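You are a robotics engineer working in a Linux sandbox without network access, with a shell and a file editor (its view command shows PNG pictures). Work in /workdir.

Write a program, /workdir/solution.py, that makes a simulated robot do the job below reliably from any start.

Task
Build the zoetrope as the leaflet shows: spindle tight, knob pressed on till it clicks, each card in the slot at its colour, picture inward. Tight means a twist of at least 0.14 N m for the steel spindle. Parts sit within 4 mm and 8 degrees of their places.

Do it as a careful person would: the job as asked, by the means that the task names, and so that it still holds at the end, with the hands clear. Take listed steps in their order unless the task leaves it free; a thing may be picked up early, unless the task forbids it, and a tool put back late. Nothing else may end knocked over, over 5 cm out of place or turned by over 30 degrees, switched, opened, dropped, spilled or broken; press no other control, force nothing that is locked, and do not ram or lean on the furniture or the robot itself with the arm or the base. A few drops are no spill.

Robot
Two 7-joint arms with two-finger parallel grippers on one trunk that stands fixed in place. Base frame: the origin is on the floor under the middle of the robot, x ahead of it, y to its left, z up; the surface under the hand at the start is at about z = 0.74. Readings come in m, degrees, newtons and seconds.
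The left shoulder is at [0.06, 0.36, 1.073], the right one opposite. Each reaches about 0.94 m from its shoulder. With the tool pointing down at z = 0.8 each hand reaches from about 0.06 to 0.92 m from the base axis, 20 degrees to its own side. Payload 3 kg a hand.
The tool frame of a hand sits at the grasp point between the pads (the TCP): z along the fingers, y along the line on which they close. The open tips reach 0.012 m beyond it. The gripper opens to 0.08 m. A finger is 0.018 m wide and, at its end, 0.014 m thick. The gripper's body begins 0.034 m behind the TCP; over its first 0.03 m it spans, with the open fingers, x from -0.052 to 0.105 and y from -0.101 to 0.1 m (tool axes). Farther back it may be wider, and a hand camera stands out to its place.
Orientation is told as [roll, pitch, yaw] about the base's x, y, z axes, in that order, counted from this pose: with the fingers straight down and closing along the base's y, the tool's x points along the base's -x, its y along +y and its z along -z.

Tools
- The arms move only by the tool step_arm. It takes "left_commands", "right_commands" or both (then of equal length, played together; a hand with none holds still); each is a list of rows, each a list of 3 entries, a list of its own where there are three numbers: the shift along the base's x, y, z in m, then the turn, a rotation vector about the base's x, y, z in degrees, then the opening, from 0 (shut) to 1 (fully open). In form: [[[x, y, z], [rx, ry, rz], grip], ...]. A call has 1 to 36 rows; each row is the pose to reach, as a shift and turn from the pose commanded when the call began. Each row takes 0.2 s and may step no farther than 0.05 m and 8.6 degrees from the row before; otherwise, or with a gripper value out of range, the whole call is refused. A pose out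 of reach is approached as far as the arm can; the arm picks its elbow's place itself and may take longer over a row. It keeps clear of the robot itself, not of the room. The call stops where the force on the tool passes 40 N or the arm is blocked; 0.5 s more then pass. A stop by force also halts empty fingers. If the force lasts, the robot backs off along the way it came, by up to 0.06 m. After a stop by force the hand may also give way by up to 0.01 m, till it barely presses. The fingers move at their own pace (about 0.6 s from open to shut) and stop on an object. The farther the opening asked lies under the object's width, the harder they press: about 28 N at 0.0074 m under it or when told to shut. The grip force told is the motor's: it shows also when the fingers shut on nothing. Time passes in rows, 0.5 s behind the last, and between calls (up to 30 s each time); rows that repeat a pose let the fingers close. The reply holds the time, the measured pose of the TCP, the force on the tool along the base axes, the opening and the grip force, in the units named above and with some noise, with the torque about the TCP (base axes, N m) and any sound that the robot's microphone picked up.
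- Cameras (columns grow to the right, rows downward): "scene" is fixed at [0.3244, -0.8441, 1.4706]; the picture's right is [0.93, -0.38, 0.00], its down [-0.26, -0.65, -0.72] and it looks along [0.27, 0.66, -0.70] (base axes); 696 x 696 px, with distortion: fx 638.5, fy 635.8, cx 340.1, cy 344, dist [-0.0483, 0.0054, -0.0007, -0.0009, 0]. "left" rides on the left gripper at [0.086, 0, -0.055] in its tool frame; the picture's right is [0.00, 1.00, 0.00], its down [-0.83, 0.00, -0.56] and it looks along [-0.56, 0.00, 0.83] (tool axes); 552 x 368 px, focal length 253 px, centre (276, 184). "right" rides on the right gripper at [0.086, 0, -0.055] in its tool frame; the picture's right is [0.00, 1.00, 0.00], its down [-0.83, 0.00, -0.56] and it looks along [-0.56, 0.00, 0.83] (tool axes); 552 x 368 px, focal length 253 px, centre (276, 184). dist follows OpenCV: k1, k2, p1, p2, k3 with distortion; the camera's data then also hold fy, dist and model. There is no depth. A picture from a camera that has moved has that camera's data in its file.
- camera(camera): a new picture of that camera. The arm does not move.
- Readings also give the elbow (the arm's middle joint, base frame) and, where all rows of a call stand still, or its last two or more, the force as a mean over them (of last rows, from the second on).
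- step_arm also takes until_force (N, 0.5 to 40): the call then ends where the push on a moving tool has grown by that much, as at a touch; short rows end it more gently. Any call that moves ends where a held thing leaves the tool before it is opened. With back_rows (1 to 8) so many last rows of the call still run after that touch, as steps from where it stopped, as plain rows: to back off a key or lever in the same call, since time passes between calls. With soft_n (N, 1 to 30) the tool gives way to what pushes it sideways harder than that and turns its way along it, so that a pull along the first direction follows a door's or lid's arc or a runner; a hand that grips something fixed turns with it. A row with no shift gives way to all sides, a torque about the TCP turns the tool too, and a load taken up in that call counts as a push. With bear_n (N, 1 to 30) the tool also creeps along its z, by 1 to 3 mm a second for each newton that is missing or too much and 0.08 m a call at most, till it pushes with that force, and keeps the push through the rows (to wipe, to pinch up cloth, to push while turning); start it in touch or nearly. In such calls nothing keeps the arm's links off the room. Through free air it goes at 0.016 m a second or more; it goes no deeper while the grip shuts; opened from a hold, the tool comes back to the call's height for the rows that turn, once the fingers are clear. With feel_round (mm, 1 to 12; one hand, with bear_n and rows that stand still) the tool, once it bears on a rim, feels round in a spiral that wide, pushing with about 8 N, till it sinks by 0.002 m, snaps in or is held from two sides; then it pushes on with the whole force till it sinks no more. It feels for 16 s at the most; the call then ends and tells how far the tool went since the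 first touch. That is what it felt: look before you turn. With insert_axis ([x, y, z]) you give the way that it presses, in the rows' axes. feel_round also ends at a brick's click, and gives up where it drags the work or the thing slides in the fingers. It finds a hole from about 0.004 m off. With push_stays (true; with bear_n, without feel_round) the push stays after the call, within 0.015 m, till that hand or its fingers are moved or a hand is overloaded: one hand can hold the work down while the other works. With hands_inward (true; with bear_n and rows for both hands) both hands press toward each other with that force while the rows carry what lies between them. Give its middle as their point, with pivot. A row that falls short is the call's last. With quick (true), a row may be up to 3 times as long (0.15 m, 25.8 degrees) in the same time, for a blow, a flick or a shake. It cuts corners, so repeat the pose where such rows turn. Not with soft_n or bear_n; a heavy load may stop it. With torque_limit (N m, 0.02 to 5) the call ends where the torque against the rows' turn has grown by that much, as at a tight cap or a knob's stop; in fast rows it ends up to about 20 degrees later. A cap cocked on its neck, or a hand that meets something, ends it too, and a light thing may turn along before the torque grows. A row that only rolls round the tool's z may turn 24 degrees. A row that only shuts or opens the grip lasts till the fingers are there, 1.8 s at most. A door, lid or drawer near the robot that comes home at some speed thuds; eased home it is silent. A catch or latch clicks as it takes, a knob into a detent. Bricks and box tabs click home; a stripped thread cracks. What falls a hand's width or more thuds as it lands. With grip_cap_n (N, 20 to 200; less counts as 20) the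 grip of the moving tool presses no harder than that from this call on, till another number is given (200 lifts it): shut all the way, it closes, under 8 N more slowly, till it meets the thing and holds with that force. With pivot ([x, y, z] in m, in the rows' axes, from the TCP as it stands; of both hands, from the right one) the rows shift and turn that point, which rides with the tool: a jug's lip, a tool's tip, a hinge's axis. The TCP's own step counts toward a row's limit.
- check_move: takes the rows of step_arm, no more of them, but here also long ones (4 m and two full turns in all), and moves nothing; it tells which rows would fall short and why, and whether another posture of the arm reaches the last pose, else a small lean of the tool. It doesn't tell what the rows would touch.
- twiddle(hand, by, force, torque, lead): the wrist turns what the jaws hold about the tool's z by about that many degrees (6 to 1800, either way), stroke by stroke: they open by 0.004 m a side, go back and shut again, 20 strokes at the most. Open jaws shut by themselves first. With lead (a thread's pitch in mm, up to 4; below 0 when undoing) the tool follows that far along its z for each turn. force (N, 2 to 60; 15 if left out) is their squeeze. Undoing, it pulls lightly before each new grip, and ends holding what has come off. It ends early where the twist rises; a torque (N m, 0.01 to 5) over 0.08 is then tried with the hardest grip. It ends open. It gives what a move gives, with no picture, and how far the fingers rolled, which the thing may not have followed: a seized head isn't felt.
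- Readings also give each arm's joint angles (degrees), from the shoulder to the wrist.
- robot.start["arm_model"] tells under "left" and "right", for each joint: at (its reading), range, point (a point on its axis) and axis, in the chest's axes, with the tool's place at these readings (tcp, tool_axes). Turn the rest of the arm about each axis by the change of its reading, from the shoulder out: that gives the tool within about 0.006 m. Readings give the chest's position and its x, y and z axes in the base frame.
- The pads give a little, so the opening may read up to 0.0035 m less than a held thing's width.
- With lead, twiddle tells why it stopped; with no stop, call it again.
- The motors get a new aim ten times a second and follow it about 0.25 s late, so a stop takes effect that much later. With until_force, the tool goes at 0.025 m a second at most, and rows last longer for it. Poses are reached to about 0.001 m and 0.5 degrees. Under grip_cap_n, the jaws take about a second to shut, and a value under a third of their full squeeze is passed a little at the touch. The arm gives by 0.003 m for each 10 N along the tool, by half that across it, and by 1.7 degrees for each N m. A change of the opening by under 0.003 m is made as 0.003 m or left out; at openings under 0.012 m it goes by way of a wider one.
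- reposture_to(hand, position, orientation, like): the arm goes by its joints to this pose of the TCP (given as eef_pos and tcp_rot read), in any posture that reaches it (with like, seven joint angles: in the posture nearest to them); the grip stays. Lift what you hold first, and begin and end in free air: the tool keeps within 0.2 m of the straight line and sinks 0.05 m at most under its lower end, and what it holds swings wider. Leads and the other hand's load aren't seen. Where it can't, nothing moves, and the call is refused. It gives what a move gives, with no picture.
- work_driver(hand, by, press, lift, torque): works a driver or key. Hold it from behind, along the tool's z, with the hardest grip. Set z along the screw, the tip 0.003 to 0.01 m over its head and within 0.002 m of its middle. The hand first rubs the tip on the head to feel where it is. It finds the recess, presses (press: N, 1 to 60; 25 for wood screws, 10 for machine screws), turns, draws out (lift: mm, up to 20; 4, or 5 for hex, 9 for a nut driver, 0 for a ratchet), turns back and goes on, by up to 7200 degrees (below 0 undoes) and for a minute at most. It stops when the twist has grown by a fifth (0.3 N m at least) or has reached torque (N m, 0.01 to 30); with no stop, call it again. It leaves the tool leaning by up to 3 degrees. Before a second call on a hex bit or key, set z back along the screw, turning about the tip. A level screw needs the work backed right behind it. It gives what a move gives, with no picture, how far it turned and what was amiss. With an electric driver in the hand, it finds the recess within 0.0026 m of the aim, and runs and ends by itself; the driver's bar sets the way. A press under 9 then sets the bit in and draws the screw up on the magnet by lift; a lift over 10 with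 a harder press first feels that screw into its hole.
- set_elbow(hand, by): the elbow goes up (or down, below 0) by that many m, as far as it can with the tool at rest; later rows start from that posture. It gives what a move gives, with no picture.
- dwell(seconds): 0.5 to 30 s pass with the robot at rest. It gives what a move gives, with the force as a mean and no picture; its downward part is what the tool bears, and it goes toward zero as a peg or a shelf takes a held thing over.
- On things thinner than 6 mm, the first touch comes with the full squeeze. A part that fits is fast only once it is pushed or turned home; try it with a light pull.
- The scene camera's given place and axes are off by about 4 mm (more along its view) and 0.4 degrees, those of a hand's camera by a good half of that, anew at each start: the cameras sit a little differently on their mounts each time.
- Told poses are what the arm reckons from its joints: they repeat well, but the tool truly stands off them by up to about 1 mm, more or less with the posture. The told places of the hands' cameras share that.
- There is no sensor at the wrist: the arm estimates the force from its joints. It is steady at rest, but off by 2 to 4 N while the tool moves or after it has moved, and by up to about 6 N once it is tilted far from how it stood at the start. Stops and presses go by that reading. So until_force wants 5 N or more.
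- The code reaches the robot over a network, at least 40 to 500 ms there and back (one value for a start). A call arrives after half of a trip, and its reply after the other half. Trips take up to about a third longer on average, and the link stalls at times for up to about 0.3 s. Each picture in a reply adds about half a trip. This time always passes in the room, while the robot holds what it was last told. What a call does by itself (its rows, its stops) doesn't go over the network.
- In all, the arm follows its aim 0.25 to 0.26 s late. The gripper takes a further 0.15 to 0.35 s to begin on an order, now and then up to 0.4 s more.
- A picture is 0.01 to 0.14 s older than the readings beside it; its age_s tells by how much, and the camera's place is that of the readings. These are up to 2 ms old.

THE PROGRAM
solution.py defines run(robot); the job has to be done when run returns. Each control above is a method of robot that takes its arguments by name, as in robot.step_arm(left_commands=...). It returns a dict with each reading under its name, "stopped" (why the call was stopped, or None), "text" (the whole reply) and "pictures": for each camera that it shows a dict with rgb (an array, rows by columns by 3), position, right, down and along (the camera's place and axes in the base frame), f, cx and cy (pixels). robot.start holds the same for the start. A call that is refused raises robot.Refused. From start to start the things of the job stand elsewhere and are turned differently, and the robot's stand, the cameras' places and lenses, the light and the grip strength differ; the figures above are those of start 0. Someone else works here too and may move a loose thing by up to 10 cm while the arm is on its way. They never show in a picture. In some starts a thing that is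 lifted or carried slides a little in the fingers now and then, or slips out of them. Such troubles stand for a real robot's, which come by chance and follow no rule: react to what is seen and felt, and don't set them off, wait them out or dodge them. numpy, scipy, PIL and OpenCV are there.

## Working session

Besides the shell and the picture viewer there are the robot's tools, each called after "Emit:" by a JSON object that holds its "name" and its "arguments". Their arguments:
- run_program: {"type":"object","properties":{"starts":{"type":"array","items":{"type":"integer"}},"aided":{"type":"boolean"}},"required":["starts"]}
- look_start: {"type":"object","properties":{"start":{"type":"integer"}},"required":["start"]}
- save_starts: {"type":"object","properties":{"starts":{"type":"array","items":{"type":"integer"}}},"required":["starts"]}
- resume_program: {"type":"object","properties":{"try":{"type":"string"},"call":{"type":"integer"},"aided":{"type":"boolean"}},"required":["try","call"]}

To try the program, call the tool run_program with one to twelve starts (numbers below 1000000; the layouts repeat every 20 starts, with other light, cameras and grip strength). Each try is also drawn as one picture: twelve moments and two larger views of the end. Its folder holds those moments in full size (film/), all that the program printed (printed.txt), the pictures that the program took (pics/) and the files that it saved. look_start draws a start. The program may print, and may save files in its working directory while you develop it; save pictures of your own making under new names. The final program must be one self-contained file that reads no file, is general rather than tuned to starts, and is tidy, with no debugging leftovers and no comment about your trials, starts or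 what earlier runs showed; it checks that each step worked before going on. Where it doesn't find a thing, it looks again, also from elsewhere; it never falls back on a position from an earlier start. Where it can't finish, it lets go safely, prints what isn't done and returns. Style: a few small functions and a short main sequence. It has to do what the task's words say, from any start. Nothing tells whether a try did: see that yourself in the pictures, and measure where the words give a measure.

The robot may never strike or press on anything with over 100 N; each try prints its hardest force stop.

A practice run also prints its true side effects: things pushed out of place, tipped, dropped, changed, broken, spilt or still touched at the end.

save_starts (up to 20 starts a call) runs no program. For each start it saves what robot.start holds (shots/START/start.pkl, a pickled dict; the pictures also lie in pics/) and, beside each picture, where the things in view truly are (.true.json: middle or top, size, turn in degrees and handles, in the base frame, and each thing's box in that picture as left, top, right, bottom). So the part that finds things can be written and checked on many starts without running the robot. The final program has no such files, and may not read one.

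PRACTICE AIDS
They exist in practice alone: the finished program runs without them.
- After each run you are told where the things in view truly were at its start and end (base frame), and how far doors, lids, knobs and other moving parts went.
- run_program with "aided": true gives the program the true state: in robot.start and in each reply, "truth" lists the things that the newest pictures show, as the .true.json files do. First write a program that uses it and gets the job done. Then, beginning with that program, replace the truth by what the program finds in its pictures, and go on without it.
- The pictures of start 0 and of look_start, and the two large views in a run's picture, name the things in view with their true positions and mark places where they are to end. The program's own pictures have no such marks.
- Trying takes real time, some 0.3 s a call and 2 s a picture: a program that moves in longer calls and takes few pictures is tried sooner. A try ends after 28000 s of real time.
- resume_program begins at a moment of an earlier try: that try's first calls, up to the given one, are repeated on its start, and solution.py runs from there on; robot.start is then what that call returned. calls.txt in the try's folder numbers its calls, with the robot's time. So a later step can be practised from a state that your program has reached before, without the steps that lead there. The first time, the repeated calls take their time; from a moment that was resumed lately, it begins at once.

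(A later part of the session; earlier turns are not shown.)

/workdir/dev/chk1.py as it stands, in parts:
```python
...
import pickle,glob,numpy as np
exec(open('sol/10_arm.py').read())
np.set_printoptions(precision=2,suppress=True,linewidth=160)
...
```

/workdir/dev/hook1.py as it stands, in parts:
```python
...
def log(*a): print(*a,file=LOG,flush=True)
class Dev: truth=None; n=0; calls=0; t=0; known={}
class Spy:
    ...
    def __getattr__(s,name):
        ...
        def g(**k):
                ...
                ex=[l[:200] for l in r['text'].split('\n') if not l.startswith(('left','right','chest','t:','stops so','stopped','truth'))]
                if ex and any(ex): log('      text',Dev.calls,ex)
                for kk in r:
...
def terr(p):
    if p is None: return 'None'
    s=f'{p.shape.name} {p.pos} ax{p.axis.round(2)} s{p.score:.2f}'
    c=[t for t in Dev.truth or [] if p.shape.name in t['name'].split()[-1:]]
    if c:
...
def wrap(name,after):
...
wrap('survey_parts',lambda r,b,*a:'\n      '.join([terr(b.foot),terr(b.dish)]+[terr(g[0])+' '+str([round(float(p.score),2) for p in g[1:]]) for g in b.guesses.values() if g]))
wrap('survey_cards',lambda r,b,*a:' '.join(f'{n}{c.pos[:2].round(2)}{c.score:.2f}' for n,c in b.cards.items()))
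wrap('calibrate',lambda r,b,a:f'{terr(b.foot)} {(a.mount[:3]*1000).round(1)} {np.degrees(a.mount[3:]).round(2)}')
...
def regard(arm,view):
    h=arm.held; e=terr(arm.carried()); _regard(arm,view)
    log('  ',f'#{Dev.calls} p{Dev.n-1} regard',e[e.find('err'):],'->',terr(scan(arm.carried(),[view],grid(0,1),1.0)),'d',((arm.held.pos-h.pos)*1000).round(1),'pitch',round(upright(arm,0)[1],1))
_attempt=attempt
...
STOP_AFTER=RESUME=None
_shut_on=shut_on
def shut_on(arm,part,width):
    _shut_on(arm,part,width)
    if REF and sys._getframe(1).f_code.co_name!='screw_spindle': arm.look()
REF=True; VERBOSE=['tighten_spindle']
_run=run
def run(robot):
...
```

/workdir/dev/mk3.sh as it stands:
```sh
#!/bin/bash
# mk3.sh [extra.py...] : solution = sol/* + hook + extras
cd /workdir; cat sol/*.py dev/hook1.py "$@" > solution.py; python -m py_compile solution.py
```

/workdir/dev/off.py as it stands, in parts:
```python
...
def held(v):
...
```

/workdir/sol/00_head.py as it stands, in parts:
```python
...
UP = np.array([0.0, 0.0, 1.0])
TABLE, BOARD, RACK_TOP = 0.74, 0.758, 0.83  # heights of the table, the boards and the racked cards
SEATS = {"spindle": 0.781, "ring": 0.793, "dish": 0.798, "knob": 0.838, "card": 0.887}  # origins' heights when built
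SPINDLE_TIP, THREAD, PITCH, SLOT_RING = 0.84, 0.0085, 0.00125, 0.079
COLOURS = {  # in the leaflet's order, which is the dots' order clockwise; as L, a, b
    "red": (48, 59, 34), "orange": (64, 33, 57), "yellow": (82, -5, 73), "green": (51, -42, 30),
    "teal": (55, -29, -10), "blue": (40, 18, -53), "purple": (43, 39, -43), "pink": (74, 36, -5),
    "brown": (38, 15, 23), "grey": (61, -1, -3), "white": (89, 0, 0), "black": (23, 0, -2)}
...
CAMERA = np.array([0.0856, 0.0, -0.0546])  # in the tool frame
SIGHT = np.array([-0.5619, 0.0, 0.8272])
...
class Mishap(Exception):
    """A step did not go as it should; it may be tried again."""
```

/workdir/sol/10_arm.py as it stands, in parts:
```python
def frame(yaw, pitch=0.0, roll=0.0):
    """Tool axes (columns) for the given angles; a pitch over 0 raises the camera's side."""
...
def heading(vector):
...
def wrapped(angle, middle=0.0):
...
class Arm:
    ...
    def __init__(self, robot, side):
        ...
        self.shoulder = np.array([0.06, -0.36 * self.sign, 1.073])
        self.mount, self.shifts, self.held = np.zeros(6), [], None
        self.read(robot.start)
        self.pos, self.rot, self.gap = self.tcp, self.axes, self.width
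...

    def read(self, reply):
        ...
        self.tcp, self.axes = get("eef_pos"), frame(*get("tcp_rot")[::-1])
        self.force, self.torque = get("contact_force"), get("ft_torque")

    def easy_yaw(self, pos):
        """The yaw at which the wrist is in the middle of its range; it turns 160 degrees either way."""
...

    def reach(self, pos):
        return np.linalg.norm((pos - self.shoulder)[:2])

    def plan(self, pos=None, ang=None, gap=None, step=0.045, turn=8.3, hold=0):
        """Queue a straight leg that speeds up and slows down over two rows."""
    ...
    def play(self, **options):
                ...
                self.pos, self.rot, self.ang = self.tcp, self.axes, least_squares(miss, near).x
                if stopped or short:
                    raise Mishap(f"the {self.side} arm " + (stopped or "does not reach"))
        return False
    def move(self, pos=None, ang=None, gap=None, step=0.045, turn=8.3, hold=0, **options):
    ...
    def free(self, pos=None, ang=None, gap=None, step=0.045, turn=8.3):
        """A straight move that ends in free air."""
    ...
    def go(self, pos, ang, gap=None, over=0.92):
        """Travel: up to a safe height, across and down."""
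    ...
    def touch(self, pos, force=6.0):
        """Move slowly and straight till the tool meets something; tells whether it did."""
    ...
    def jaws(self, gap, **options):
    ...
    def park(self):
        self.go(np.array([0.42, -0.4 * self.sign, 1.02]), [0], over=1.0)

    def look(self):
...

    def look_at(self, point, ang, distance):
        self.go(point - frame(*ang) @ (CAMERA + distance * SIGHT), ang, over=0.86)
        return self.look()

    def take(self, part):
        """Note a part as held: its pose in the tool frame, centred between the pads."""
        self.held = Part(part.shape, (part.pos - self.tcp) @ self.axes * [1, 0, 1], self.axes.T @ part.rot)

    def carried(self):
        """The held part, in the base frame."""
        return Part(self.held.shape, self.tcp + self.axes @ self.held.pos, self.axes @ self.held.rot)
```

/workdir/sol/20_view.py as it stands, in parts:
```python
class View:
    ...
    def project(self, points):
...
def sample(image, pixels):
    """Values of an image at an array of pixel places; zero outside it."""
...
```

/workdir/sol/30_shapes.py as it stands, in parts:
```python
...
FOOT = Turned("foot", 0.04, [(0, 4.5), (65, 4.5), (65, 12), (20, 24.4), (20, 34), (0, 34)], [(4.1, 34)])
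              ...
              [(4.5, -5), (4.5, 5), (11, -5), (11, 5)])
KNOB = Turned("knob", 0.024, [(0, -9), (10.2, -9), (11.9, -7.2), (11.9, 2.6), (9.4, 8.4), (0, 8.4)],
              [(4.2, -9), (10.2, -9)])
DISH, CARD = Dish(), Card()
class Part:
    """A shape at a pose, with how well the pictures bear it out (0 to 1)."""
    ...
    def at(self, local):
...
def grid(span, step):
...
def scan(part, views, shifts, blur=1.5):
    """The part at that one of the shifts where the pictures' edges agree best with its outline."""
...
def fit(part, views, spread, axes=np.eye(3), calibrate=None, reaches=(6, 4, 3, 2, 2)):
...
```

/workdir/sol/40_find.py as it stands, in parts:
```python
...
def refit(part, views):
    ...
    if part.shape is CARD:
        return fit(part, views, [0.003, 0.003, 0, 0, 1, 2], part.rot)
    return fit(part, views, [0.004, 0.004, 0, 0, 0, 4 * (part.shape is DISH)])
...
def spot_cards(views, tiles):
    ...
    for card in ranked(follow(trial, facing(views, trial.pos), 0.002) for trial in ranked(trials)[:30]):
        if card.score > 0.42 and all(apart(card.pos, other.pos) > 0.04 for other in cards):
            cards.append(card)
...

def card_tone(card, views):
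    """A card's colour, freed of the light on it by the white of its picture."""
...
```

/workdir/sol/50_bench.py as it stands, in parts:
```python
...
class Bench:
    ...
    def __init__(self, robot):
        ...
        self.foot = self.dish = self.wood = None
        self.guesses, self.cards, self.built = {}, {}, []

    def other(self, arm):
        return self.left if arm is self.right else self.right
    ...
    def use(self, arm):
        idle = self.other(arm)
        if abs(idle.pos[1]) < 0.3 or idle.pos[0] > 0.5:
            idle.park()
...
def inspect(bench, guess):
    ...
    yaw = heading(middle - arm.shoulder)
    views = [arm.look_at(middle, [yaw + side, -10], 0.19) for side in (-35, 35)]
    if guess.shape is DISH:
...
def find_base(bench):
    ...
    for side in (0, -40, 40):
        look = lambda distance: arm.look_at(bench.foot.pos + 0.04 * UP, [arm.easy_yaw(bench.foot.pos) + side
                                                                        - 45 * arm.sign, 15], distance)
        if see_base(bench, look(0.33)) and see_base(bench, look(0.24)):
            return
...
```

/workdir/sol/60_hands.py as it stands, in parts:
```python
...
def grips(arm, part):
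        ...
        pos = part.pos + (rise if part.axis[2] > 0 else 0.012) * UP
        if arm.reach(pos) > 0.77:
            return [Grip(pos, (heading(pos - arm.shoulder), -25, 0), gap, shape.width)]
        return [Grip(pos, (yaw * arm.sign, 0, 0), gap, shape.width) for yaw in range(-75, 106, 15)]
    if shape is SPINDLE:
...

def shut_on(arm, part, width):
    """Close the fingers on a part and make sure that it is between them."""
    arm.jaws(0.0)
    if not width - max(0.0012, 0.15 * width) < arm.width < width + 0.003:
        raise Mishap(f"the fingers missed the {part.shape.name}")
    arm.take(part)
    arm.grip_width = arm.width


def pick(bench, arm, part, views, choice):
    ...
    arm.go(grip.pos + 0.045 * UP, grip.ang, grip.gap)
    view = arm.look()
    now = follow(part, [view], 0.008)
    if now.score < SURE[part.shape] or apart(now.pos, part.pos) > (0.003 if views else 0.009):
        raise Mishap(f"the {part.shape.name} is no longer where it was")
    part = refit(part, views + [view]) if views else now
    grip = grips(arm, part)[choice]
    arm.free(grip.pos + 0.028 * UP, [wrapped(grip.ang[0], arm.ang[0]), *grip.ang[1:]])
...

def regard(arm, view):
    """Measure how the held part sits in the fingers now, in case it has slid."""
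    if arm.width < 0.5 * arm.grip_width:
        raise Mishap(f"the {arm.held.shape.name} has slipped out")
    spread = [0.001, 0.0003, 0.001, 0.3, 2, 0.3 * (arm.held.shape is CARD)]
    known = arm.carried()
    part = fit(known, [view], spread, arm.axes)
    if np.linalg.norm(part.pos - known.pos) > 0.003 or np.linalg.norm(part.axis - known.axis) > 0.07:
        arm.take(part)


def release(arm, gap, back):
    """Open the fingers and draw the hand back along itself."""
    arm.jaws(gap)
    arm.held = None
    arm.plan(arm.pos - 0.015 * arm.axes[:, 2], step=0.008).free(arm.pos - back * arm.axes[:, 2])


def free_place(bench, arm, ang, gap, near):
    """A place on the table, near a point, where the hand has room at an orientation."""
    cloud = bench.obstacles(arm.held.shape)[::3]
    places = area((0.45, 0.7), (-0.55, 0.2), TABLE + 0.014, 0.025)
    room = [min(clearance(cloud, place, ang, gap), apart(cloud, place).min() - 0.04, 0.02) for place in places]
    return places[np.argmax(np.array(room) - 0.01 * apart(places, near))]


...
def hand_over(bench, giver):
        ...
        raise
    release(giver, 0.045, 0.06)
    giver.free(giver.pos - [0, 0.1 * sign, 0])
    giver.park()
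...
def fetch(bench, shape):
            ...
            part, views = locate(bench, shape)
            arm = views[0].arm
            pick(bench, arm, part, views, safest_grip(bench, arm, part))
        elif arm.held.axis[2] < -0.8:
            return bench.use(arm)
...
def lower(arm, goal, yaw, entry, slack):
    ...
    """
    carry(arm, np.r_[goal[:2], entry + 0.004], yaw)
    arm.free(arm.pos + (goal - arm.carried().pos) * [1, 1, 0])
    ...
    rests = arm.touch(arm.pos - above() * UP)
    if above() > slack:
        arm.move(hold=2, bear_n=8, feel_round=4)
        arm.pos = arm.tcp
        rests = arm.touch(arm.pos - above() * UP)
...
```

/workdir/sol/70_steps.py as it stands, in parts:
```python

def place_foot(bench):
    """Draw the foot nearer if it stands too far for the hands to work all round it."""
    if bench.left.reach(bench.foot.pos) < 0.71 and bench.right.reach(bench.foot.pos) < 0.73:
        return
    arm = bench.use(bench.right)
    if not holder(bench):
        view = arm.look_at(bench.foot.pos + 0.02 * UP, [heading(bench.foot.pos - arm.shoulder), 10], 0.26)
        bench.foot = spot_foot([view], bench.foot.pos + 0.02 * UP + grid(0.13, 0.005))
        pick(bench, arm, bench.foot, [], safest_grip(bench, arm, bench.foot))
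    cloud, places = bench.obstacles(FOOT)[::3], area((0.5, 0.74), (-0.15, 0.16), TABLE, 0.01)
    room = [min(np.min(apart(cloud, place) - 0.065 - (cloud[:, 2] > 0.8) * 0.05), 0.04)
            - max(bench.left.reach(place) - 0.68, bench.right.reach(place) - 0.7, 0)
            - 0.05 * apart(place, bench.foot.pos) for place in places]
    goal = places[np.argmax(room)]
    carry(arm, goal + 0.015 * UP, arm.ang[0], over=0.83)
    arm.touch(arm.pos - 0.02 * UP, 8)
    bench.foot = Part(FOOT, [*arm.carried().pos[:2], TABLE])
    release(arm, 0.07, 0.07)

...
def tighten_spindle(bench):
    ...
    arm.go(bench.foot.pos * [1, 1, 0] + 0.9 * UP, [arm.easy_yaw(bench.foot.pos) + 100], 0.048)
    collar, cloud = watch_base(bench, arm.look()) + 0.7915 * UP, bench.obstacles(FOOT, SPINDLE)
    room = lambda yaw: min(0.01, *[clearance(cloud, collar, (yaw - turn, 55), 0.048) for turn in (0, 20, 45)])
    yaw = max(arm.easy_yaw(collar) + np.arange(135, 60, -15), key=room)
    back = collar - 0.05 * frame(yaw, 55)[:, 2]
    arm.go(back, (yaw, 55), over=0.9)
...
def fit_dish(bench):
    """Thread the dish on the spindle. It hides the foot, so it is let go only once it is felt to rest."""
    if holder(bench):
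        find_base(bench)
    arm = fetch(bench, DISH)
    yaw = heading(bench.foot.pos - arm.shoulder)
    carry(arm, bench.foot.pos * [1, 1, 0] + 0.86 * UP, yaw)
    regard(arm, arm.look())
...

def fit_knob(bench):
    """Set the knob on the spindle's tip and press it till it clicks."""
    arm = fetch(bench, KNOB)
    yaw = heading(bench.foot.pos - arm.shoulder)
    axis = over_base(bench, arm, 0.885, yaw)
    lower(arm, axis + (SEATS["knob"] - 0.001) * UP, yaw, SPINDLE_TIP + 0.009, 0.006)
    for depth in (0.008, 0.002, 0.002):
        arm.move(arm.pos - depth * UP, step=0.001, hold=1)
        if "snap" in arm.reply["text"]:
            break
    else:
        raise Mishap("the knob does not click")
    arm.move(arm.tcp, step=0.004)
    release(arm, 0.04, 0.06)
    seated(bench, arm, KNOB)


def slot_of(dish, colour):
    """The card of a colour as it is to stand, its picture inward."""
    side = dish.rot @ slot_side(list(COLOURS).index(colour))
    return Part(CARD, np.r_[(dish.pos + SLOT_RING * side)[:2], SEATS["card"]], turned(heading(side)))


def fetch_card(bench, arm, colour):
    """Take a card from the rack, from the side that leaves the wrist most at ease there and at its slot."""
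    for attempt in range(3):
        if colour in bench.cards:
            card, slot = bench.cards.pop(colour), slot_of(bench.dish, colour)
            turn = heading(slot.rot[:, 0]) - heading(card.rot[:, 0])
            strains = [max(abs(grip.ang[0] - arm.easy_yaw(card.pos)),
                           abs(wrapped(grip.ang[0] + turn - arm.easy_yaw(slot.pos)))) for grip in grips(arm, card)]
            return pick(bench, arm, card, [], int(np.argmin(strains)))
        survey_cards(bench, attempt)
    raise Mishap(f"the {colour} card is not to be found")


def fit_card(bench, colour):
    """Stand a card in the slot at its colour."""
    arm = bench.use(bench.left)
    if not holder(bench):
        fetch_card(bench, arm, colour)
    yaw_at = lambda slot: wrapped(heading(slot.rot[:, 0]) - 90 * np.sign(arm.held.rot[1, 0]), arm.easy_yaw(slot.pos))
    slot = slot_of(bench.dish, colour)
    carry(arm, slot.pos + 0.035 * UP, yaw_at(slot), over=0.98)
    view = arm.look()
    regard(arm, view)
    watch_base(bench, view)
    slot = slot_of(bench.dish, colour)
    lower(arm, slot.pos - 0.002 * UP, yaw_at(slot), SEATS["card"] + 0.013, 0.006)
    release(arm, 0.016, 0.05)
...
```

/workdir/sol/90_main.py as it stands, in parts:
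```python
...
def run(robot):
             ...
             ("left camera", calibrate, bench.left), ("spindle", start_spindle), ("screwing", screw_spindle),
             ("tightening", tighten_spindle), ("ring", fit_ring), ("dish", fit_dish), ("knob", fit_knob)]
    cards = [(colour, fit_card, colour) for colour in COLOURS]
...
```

View /workdir/v/a.png

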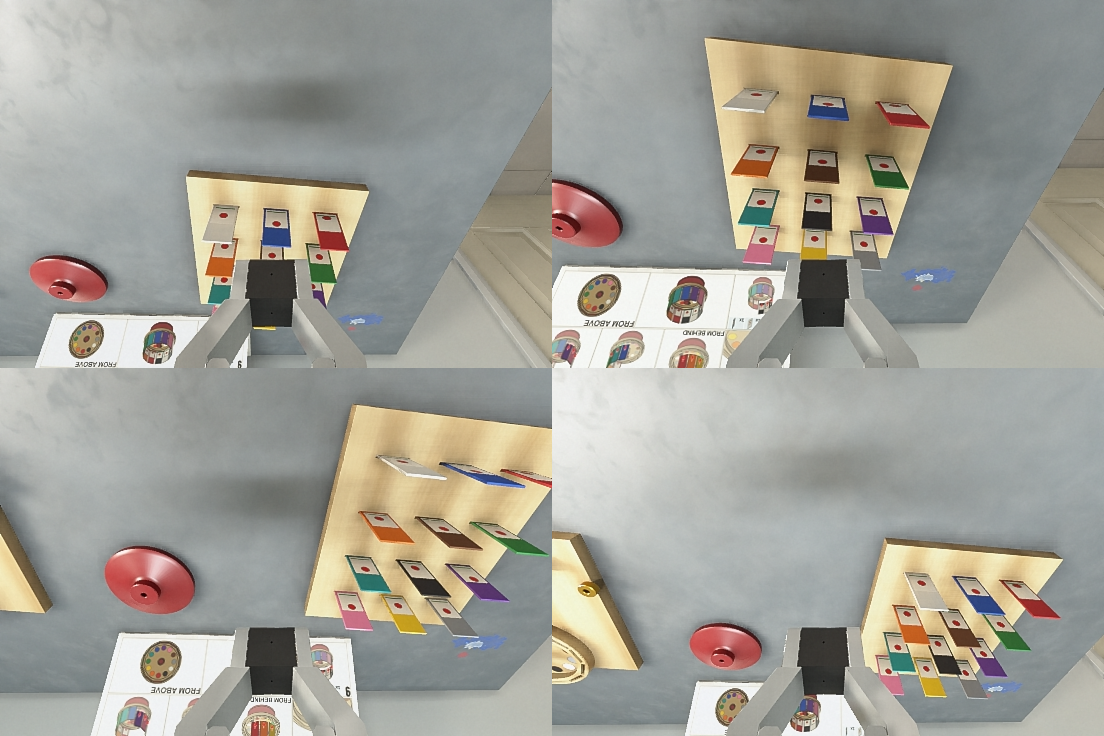

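```bash
cd /workdir; cat > dev/ed.py <<'E'
import re
def sub(f,a,b):
    f='/workdir/'+f; s=open(f).read(); assert s.count(a)==1,(f,a,s.count(a)); open(f,'w').write(s.replace(a,b))
def put(f,name,text):
    """replace top-level def (text may be '' to delete or hold several defs)"""
    f='/workdir/'+f; s=open(f).read()
    m=re.search(r'^def '+name+r'\(.*?(?=^\S|\Z)',s,re.S|re.M); assert m,name
    t=text.strip('\n'); tail='\n' if m.end()==len(s) else '\n\n\n'
    s=s[:m.start()]+(t+tail if t else '')+s[m.end():]; open(f,'w').write(s.rstrip('\n')+'\n')
E
python - <<'E'
exec(open('/workdir/dev/ed.py').read())
A='sol/10_arm.py'
sub(A,'''self.mount, self.shifts, self.held = np.zeros(6), [], None
''','''self.mount, self.shifts = np.zeros(6), []
        self.held, self.looks, self.grip_width, self.clicked = None, None, 0.0, False
''')
sub(A,'''get("contact_force"), get("ft_torque")
''','''get("contact_force"), get("ft_torque")
        self.clicked |= any("heard" in line and "snap" in line for line in reply.get("text", "").splitlines())
''')
sub(A,'''    def reach(self, pos):
        return np.linalg.norm((pos - self.shoulder)[:2])
''','''    def spare(self, pos, ang=(0.0,)):
        """How much farther than to this pose the arm could stretch."""
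        along = frame(*ang)[:, 2]
        wrist = pos - 0.207 * along - self.shoulder
        return 0.719 - np.hypot(np.linalg.norm(np.cross(wrist, along)) - 0.088, wrist @ along)
''')
sub(A,'''                if stopped or short:
''','''                if (stopped or short) and "feel_round" not in options:
''')
sub(A,'''        self.go(np.array([0.42, -0.4 * self.sign, 1.02]), [0], over=1.0)
''','''        self.go(np.array([0.33, -0.38 * self.sign, 0.98]), [0], over=0.98)
''')
sub(A,'''    def look_at(self, point, ang, distance):
        self.go(point - frame(*ang) @ (CAMERA + distance * SIGHT), ang, over=0.86)
        return self.look()
''','''    def look_at(self, point, yaw, pitch, distance):
        """Aim the camera at a point, more aslant if the arm does not reach otherwise."""
        place = lambda: point - frame(yaw, pitch) @ (CAMERA + distance * SIGHT)
        while pitch > -20 and self.spare(place(), (yaw, pitch)) < 0.015:
            pitch -= 5
        self.go(place(), (yaw, pitch), over=0.86)
        return self.look()
''')
sub(A,'''    def take(self, part):
        """Note a part as held: its pose in the tool frame, centred between the pads."""
        self.held = Part(part.shape, (part.pos - self.tcp) @ self.axes * [1, 0, 1], self.axes.T @ part.rot)

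    def carried(self):
        """The held part, in the base frame."""
        return Part(self.held.shape, self.tcp + self.axes @ self.held.pos, self.axes @ self.held.rot)
''','''    def in_tool(self, part):
        """A part's pose in the tool frame, centred between the pads."""
        return Part(part.shape, (part.pos - self.tcp) @ self.axes * [1, 0, 1], self.axes.T @ part.rot, part.score)

    def carried(self, part=None):
        """The held part, or another pose in the tool frame, in the base frame."""
        part = part or self.held
        return Part(part.shape, self.tcp + self.axes @ part.pos, self.axes @ part.rot)
''')
sub('sol/30_shapes.py','''[(0, -9), (10.2, -9), (11.9, -7.2), (11.9, 2.6), (9.4, 8.4), (0, 8.4)],
              [(4.2, -9), (10.2, -9)])''','''[(0, -9), (9.4, -9), (11.8, -5.7), (11.8, 2.7), (9.6, 7.6), (0, 7.6)],
              [(4.2, -9), (9.4, -9)])''')
F='sol/40_find.py'
sub(F,'[0.003, 0.003, 0, 0, 1, 2]','[0.003, 0.003, 0, 0, 1.5, 2]')
sub(F,'card.score > 0.42 and','card.score > 0.48 and')
put(F,'card_tone','''
def card_patch(card, view, top, bottom):
    """The tones of a card's face between two depths under its top edge."""
    across, down = np.meshgrid(np.linspace(-0.012, 0.012, 12), np.linspace(-top, -bottom, 8))
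    return sample(view.lab, view.project(card.at(np.c_[0 * down.ravel(), across.ravel(), down.ravel()])))


def card_tone(card, views):
    """A card's colour, freed of the light on it by the white of its picture."""
    tones = []
    for view in facing(views, card.pos - 0.03 * UP):
        colour = np.median(card_patch(card, view, 0.01, 0.03), axis=0)
        white = np.percentile(card_patch(card, view, 0.044, 0.06)[:, 0], 75)
        tones.append((colour + [16, 0, 0]) * np.clip(102 / (white + 16), 0.8, 1.5) - [16, 0, 0])
    return np.median(tones, axis=0)


def shows_picture(card, view):
    """Whether the face that is turned to the camera bears the picture; the back is plain."""
    return np.ptp(card_patch(card, view, 0.042, 0.068)[:, 1]) > 20
''')
B='sol/50_bench.py'
sub(B,'''        self.guesses, self.cards, self.built = {}, {}, []
''','''        self.guesses, self.cards, self.built = {}, {}, []
        self.rack, self.searches = np.array([0.66, 0.32]), 0
''')
sub(B,'if abs(idle.pos[1]) < 0.3 or idle.pos[0] > 0.5:','if abs(idle.pos[1]) < 0.3 or idle.pos[0] > 0.45:')
put(B,'survey_cards','''
def survey_cards(bench):
    """Look over the rack for the cards that are still in it."""
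    x, y = bench.rack
    views = sweep(bench.use(bench.left), (x - 0.17, min(x - 0.01, 0.72)), (y + 0.08, y - 0.12), bench.searches % 3)
    cards = spot_cards(views, area((x - 0.25, x + 0.26), (y - 0.28, y + 0.28), RACK_TOP, 0.042))
    wanted = [colour for colour in COLOURS if colour not in bench.built]
    cards = [card for card in cards if apart(card.pos, bench.foot.pos) > 0.1][:len(wanted)]
    bench.cards, bench.searches = name_cards(cards, views, wanted), bench.searches + 1
    if len(cards) > 5:
        bench.rack = np.mean([card.pos[:2] for card in cards], axis=0)
''')
sub(B,'arm.look_at(middle, [yaw + side, -10], 0.19)','arm.look_at(middle, yaw + side, -10, 0.19)')
sub(B,'''        look = lambda distance: arm.look_at(bench.foot.pos + 0.04 * UP, [arm.easy_yaw(bench.foot.pos) + side
                                                                        - 45 * arm.sign, 15], distance)
''','''        yaw = heading(bench.foot.pos - arm.shoulder) + side
        look = lambda distance: arm.look_at(bench.foot.pos + 0.04 * UP, yaw, 10, distance)
''')
H='sol/60_hands.py'
sub(H,'''        if arm.reach(pos) > 0.77:
            return [Grip(pos, (heading(pos - arm.shoulder), -25, 0), gap, shape.width)]
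''','''        if arm.spare(pos) < 0.02:
            return [Grip(pos, (heading(pos - arm.shoulder), -25, 0), gap, shape.width)]
''')
put(H,'shut_on','''
def shut_on(arm, part, width):
    """Close the fingers on a part and make sure that it is between them."""
    arm.jaws(0.0)
    if not width - max(0.0012, 0.15 * width) < arm.width < width + 0.003:
        raise Mishap(f"the fingers missed the {part.shape.name}")
    arm.held, arm.looks, arm.grip_width = arm.in_tool(part), None, arm.width
''')
put(H,'pick','''
def grasp(arm, part, grip):
    """Go down to a grip from over it, take the part and lift it."""
    arm.free(grip.pos + 0.028 * UP, [wrapped(grip.ang[0], arm.ang[0]), *grip.ang[1:]])
    if arm.touch(grip.pos, 7):
        if arm.tcp[2] - grip.pos[2] > 0.003:
            raise Mishap(f"the fingers met something over the {part.shape.name}")
        arm.move(arm.pos + 0.001 * UP)
    shut_on(arm, part, grip.width)
    if part.shape is not CARD:
        regard(arm, arm.look())
    arm.plan(arm.pos + 0.02 * UP, step=0.01).free(arm.pos + 0.06 * UP)


def pick(bench, arm, part, views):
    """Take a part with its safest grip, after a last look from right over it."""
    choice = safest_grip(bench, arm, part)
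    grip = grips(arm, part)[choice]
    arm.go(grip.pos + 0.045 * UP, grip.ang, grip.gap)
    view = arm.look()
    now = follow(part, [view], 0.008)
    if now.score < 0.6 * SURE[part.shape] or apart(now.pos, part.pos) > 0.004:
        raise Mishap(f"the {part.shape.name} is no longer where it was")
    part = refit(part, views + [view])
    grasp(arm, part, grips(arm, part)[choice])
''')
put(H,'regard','''
def regard(arm, view):
    """Follow a slide of the held part in the fingers, by how its look has changed since they shut on it."""
    before = arm.looks or arm.held
    part = scan(arm.carried(before), [view], np.arange(0.002, -0.015, -0.0005)[:, None] * UP, 1.0)
    now = arm.in_tool(fit(part, [view], [0.0007, 0.0003, 0.002, 0.3, 1, 0], arm.axes, reaches=(4, 3, 2, 2)))
    if arm.looks and (np.linalg.norm(now.pos - before.pos) > 0.001 or np.linalg.norm(now.axis - before.axis) > 0.04):
        arm.held = Part(now.shape, arm.held.pos + now.pos - before.pos, now.rot @ before.rot.T @ arm.held.rot)
        arm.looks = now
    arm.looks = arm.looks or now


def show_card(bench, arm):
    """Measure how a card sits in the fingers. Its own hand sees it edge on, so the other one looks at it."""
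    arm.go(np.array([0.5, 0.12, 1.0]), [0], over=1.0)
    views = [bench.other(arm).look_at(arm.tcp - 0.035 * UP, yaw, -40, 0.3) for yaw in (65, 85)]
    card = arm.carried()
    tilts = [Rotation.from_rotvec(arm.axes[:, 1] * tilt, degrees=True).as_matrix() for tilt in range(-30, 31, 3)]
    shifts = grid(0.018, 0.0015)[:, [0, 2, 1]] @ arm.axes.T
    card = ranked(scan(Part(CARD, card.pos, tilt @ card.rot), views, shifts) for tilt in tilts)[0]
    card = fit(card, views, [0.002, 0.0003, 0.002, 0, 2, 0], arm.axes)
    bench.use(arm)
    if card.score > SURE[CARD]:
        arm.held = arm.in_tool(card)
''')
sub(H,'''        raise
    release(giver''','''        raise
    regard(taker, taker.look())
    release(giver''')
sub(H,'''            arm = views[0].arm
            pick(bench, arm, part, views, safest_grip(bench, arm, part))
''','''            pick(bench, views[0].arm, part, views)
''')
sub(H,'''    if above() > slack:
        arm.move(hold=2, bear_n=8, feel_round=4)
''','''    if above() > slack and arm.held.shape is not CARD:
        arm.move(hold=2, bear_n=8, feel_round=4)
''')
sub(H,'entry + 0.004], yaw)','entry + 0.008], yaw)')
S='sol/70_steps.py'
put(S,'place_foot','''
def place_foot(bench):
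    """Draw the foot nearer if it stands too far for the hands to work all round it."""
    lack = lambda place: max(0.09 - bench.left.spare(place + 0.14 * UP), 0.07 - bench.right.spare(place + 0.14 * UP))
    arm = bench.use(bench.right)
    if not holder(bench):
        if lack(bench.foot.pos) < 0:
            return
        find_base(bench)
        pick(bench, arm, bench.foot, [])
    cloud, places = bench.obstacles(FOOT)[::3], area((0.5, 0.74), (-0.15, 0.16), TABLE, 0.01)
    room = [min(np.min(apart(cloud, place) - 0.065 - (cloud[:, 2] > 0.8) * 0.05), 0.04)
            - max(lack(place) + 0.03, 0) - 0.05 * apart(place, bench.foot.pos) for place in places]
    carry(arm, places[np.argmax(room)] + 0.015 * UP, arm.ang[0], over=0.83)
    arm.touch(arm.pos - 0.02 * UP, 8)
    bench.foot = Part(FOOT, [*arm.carried().pos[:2], TABLE])
    release(arm, 0.07, 0.07)
''')
put(S,'fit_knob','''
def fit_knob(bench):
    """Set the knob on the spindle's tip, as far as it goes lightly."""
    arm = fetch(bench, KNOB)
    yaw = heading(bench.foot.pos - arm.shoulder)
    axis = over_base(bench, arm, 0.885, yaw)
    lower(arm, axis + SEATS["knob"] * UP, yaw, SPINDLE_TIP + 0.009, 0.0075)
    release(arm, 0.04, 0.06)


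def press_knob(bench):
    """Press on the knob with the shut fingers till it clicks."""
    arm = min(bench.arms, key=lambda arm: apart(arm.pos, bench.foot.pos))
    bench.use(arm).go(bench.foot.pos * [1, 1, 0] + 0.91 * UP, [heading(bench.foot.pos - arm.shoulder)], 0.0)
    home = watch_base(bench, arm.look()) + (SEATS["knob"] + 0.009 + 0.012) * UP
    arm.free(home + 0.01 * UP)
    if not arm.clicked:
        arm.move(home - 0.008 * UP, step=0.001, hold=1, until_force=28)
    arm.free([*arm.pos[:2], 0.91], gap=0.04)
    if not arm.clicked:
        raise Mishap("the knob does not click")
    seated(bench, arm, KNOB)
''')
put(S,'fetch_card','''
def fetch_card(bench, arm, colour):
    """Take a card from the rack, after a look at its face, so that the wrist is at ease there and at its slot."""
    if colour not in bench.cards:
        survey_cards(bench)
    if colour not in bench.cards:
        raise Mishap(f"the {colour} card is not to be found")
    known, slot = bench.cards[colour], slot_of(bench.dish, colour)
    turn = heading(slot.rot[:, 0]) - heading(known.rot[:, 0])
    strain = lambda yaw: max(abs(yaw - arm.easy_yaw(known.pos)), abs(wrapped(yaw + turn - arm.easy_yaw(slot.pos))))
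    choice = np.argmin([strain(grip.ang[0]) for grip in grips(arm, known)])
    grip = grips(arm, known)[choice]
    arm.go(grip.pos + 0.05 * UP - 0.055 * known.rot[:, 0], grip.ang, grip.gap)
    view = arm.look()
    card = follow(known, [view], 0.01)
    if card.score < 0.48 or colour not in name_cards([card], [view], list(bench.cards)):
        bench.cards = {}
        raise Mishap(f"the {colour} card is no longer where it was")
    if not shows_picture(card, view):
        bench.cards[colour] = Part(CARD, card.pos, turned(heading(card.rot[:, 0]) + 180))
        raise Mishap(f"the {colour} card shows its back")
    card = Part(CARD, np.r_[card.at(-0.075 * UP)[:2], RACK_TOP], turned(heading(card.rot[:, 0])))
    bench.cards = {name: Part(CARD, other.pos + card.pos - known.pos, other.rot)
                   for name, other in bench.cards.items() if name != colour}
    grasp(arm, card, grips(arm, card)[choice])
''')
sub(S,'''    if not holder(bench):
        fetch_card(bench, arm, colour)
''','''    if holder(bench):
        show_card(bench, arm)
    else:
        fetch_card(bench, arm, colour)
''')
sub(S,'''    view = arm.look()
    regard(arm, view)
    watch_base(bench, view)
    slot = slot_of(bench.dish, colour)
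    lower(arm, slot.pos - 0.002 * UP, yaw_at(slot), SEATS["card"] + 0.013, 0.006)
''','''    watch_base(bench, arm.look())
    slot = slot_of(bench.dish, colour)
    lower(arm, slot.pos - 0.002 * UP, yaw_at(slot), SEATS["card"] + 0.013, 0.008)
''')
sub('sol/90_main.py','("knob", fit_knob)]','("knob", fit_knob),\n             ("click", press_knob)]')
K='dev/hook1.py'
s=open('/workdir/'+K).read()
s=s.replace('''_shut_on=shut_on
def shut_on(arm,part,width):
    _shut_on(arm,part,width)
    if REF and sys._getframe(1).f_code.co_name!='screw_spindle': arm.look()
REF=True; VERBOSE=['tighten_spindle']
''','''VERBOSE=['tighten_spindle','press_knob','lay_flat']
wrap('show_card',lambda r,b,a:terr(a.carried())+str(a.held.pos))
_sp=shows_picture
def shows_picture(card,view):
    log('   card',terr(card),card_tone(card,[view]).round(),np.ptp(card_patch(card, view, 0.042, 0.068)[:, 1]).round()); return _sp(card,view)
''')
s=s.replace("terr(scan(arm.carried(),[view],grid(0,1),1.0)),'d'","terr(arm.carried()),f'{arm.looks.score:.2f}','d'")
s=s.replace("if ex and any(ex): log('      text',Dev.calls,ex)","if ex and any(ex): log('      text',Dev.calls,ex,r.get('heard'))")
s=s.replace("wrap('survey_cards',lambda r,b,*a:' '.join(f'{n}{c.pos[:2].round(2)}{c.score:.2f}' for n,c in b.cards.items()))","wrap('survey_cards',lambda r,b,*a:' '.join(f'{n[:3]}{c.score:.2f}' for n,c in b.cards.items()))")
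s=s.replace("s=f'{p.shape.name} {p.pos} ax{p.axis.round(2)} s{p.score:.2f}'","s=f'{p.shape.name} {p.pos} s{p.score:.2f}'")
open('/workdir/'+K,'w').write(s)
E
dev/mk3.sh; grep -n "\.reach(\|\.take(" sol/*
```

```text
(no output)
```

```bash
cd /workdir; sed -i 's/max(0.09 - bench.left.spare/max(0.097 - bench.left.spare/' sol/70_steps.py; dev/mk3.sh
```

```text
(no output)
```

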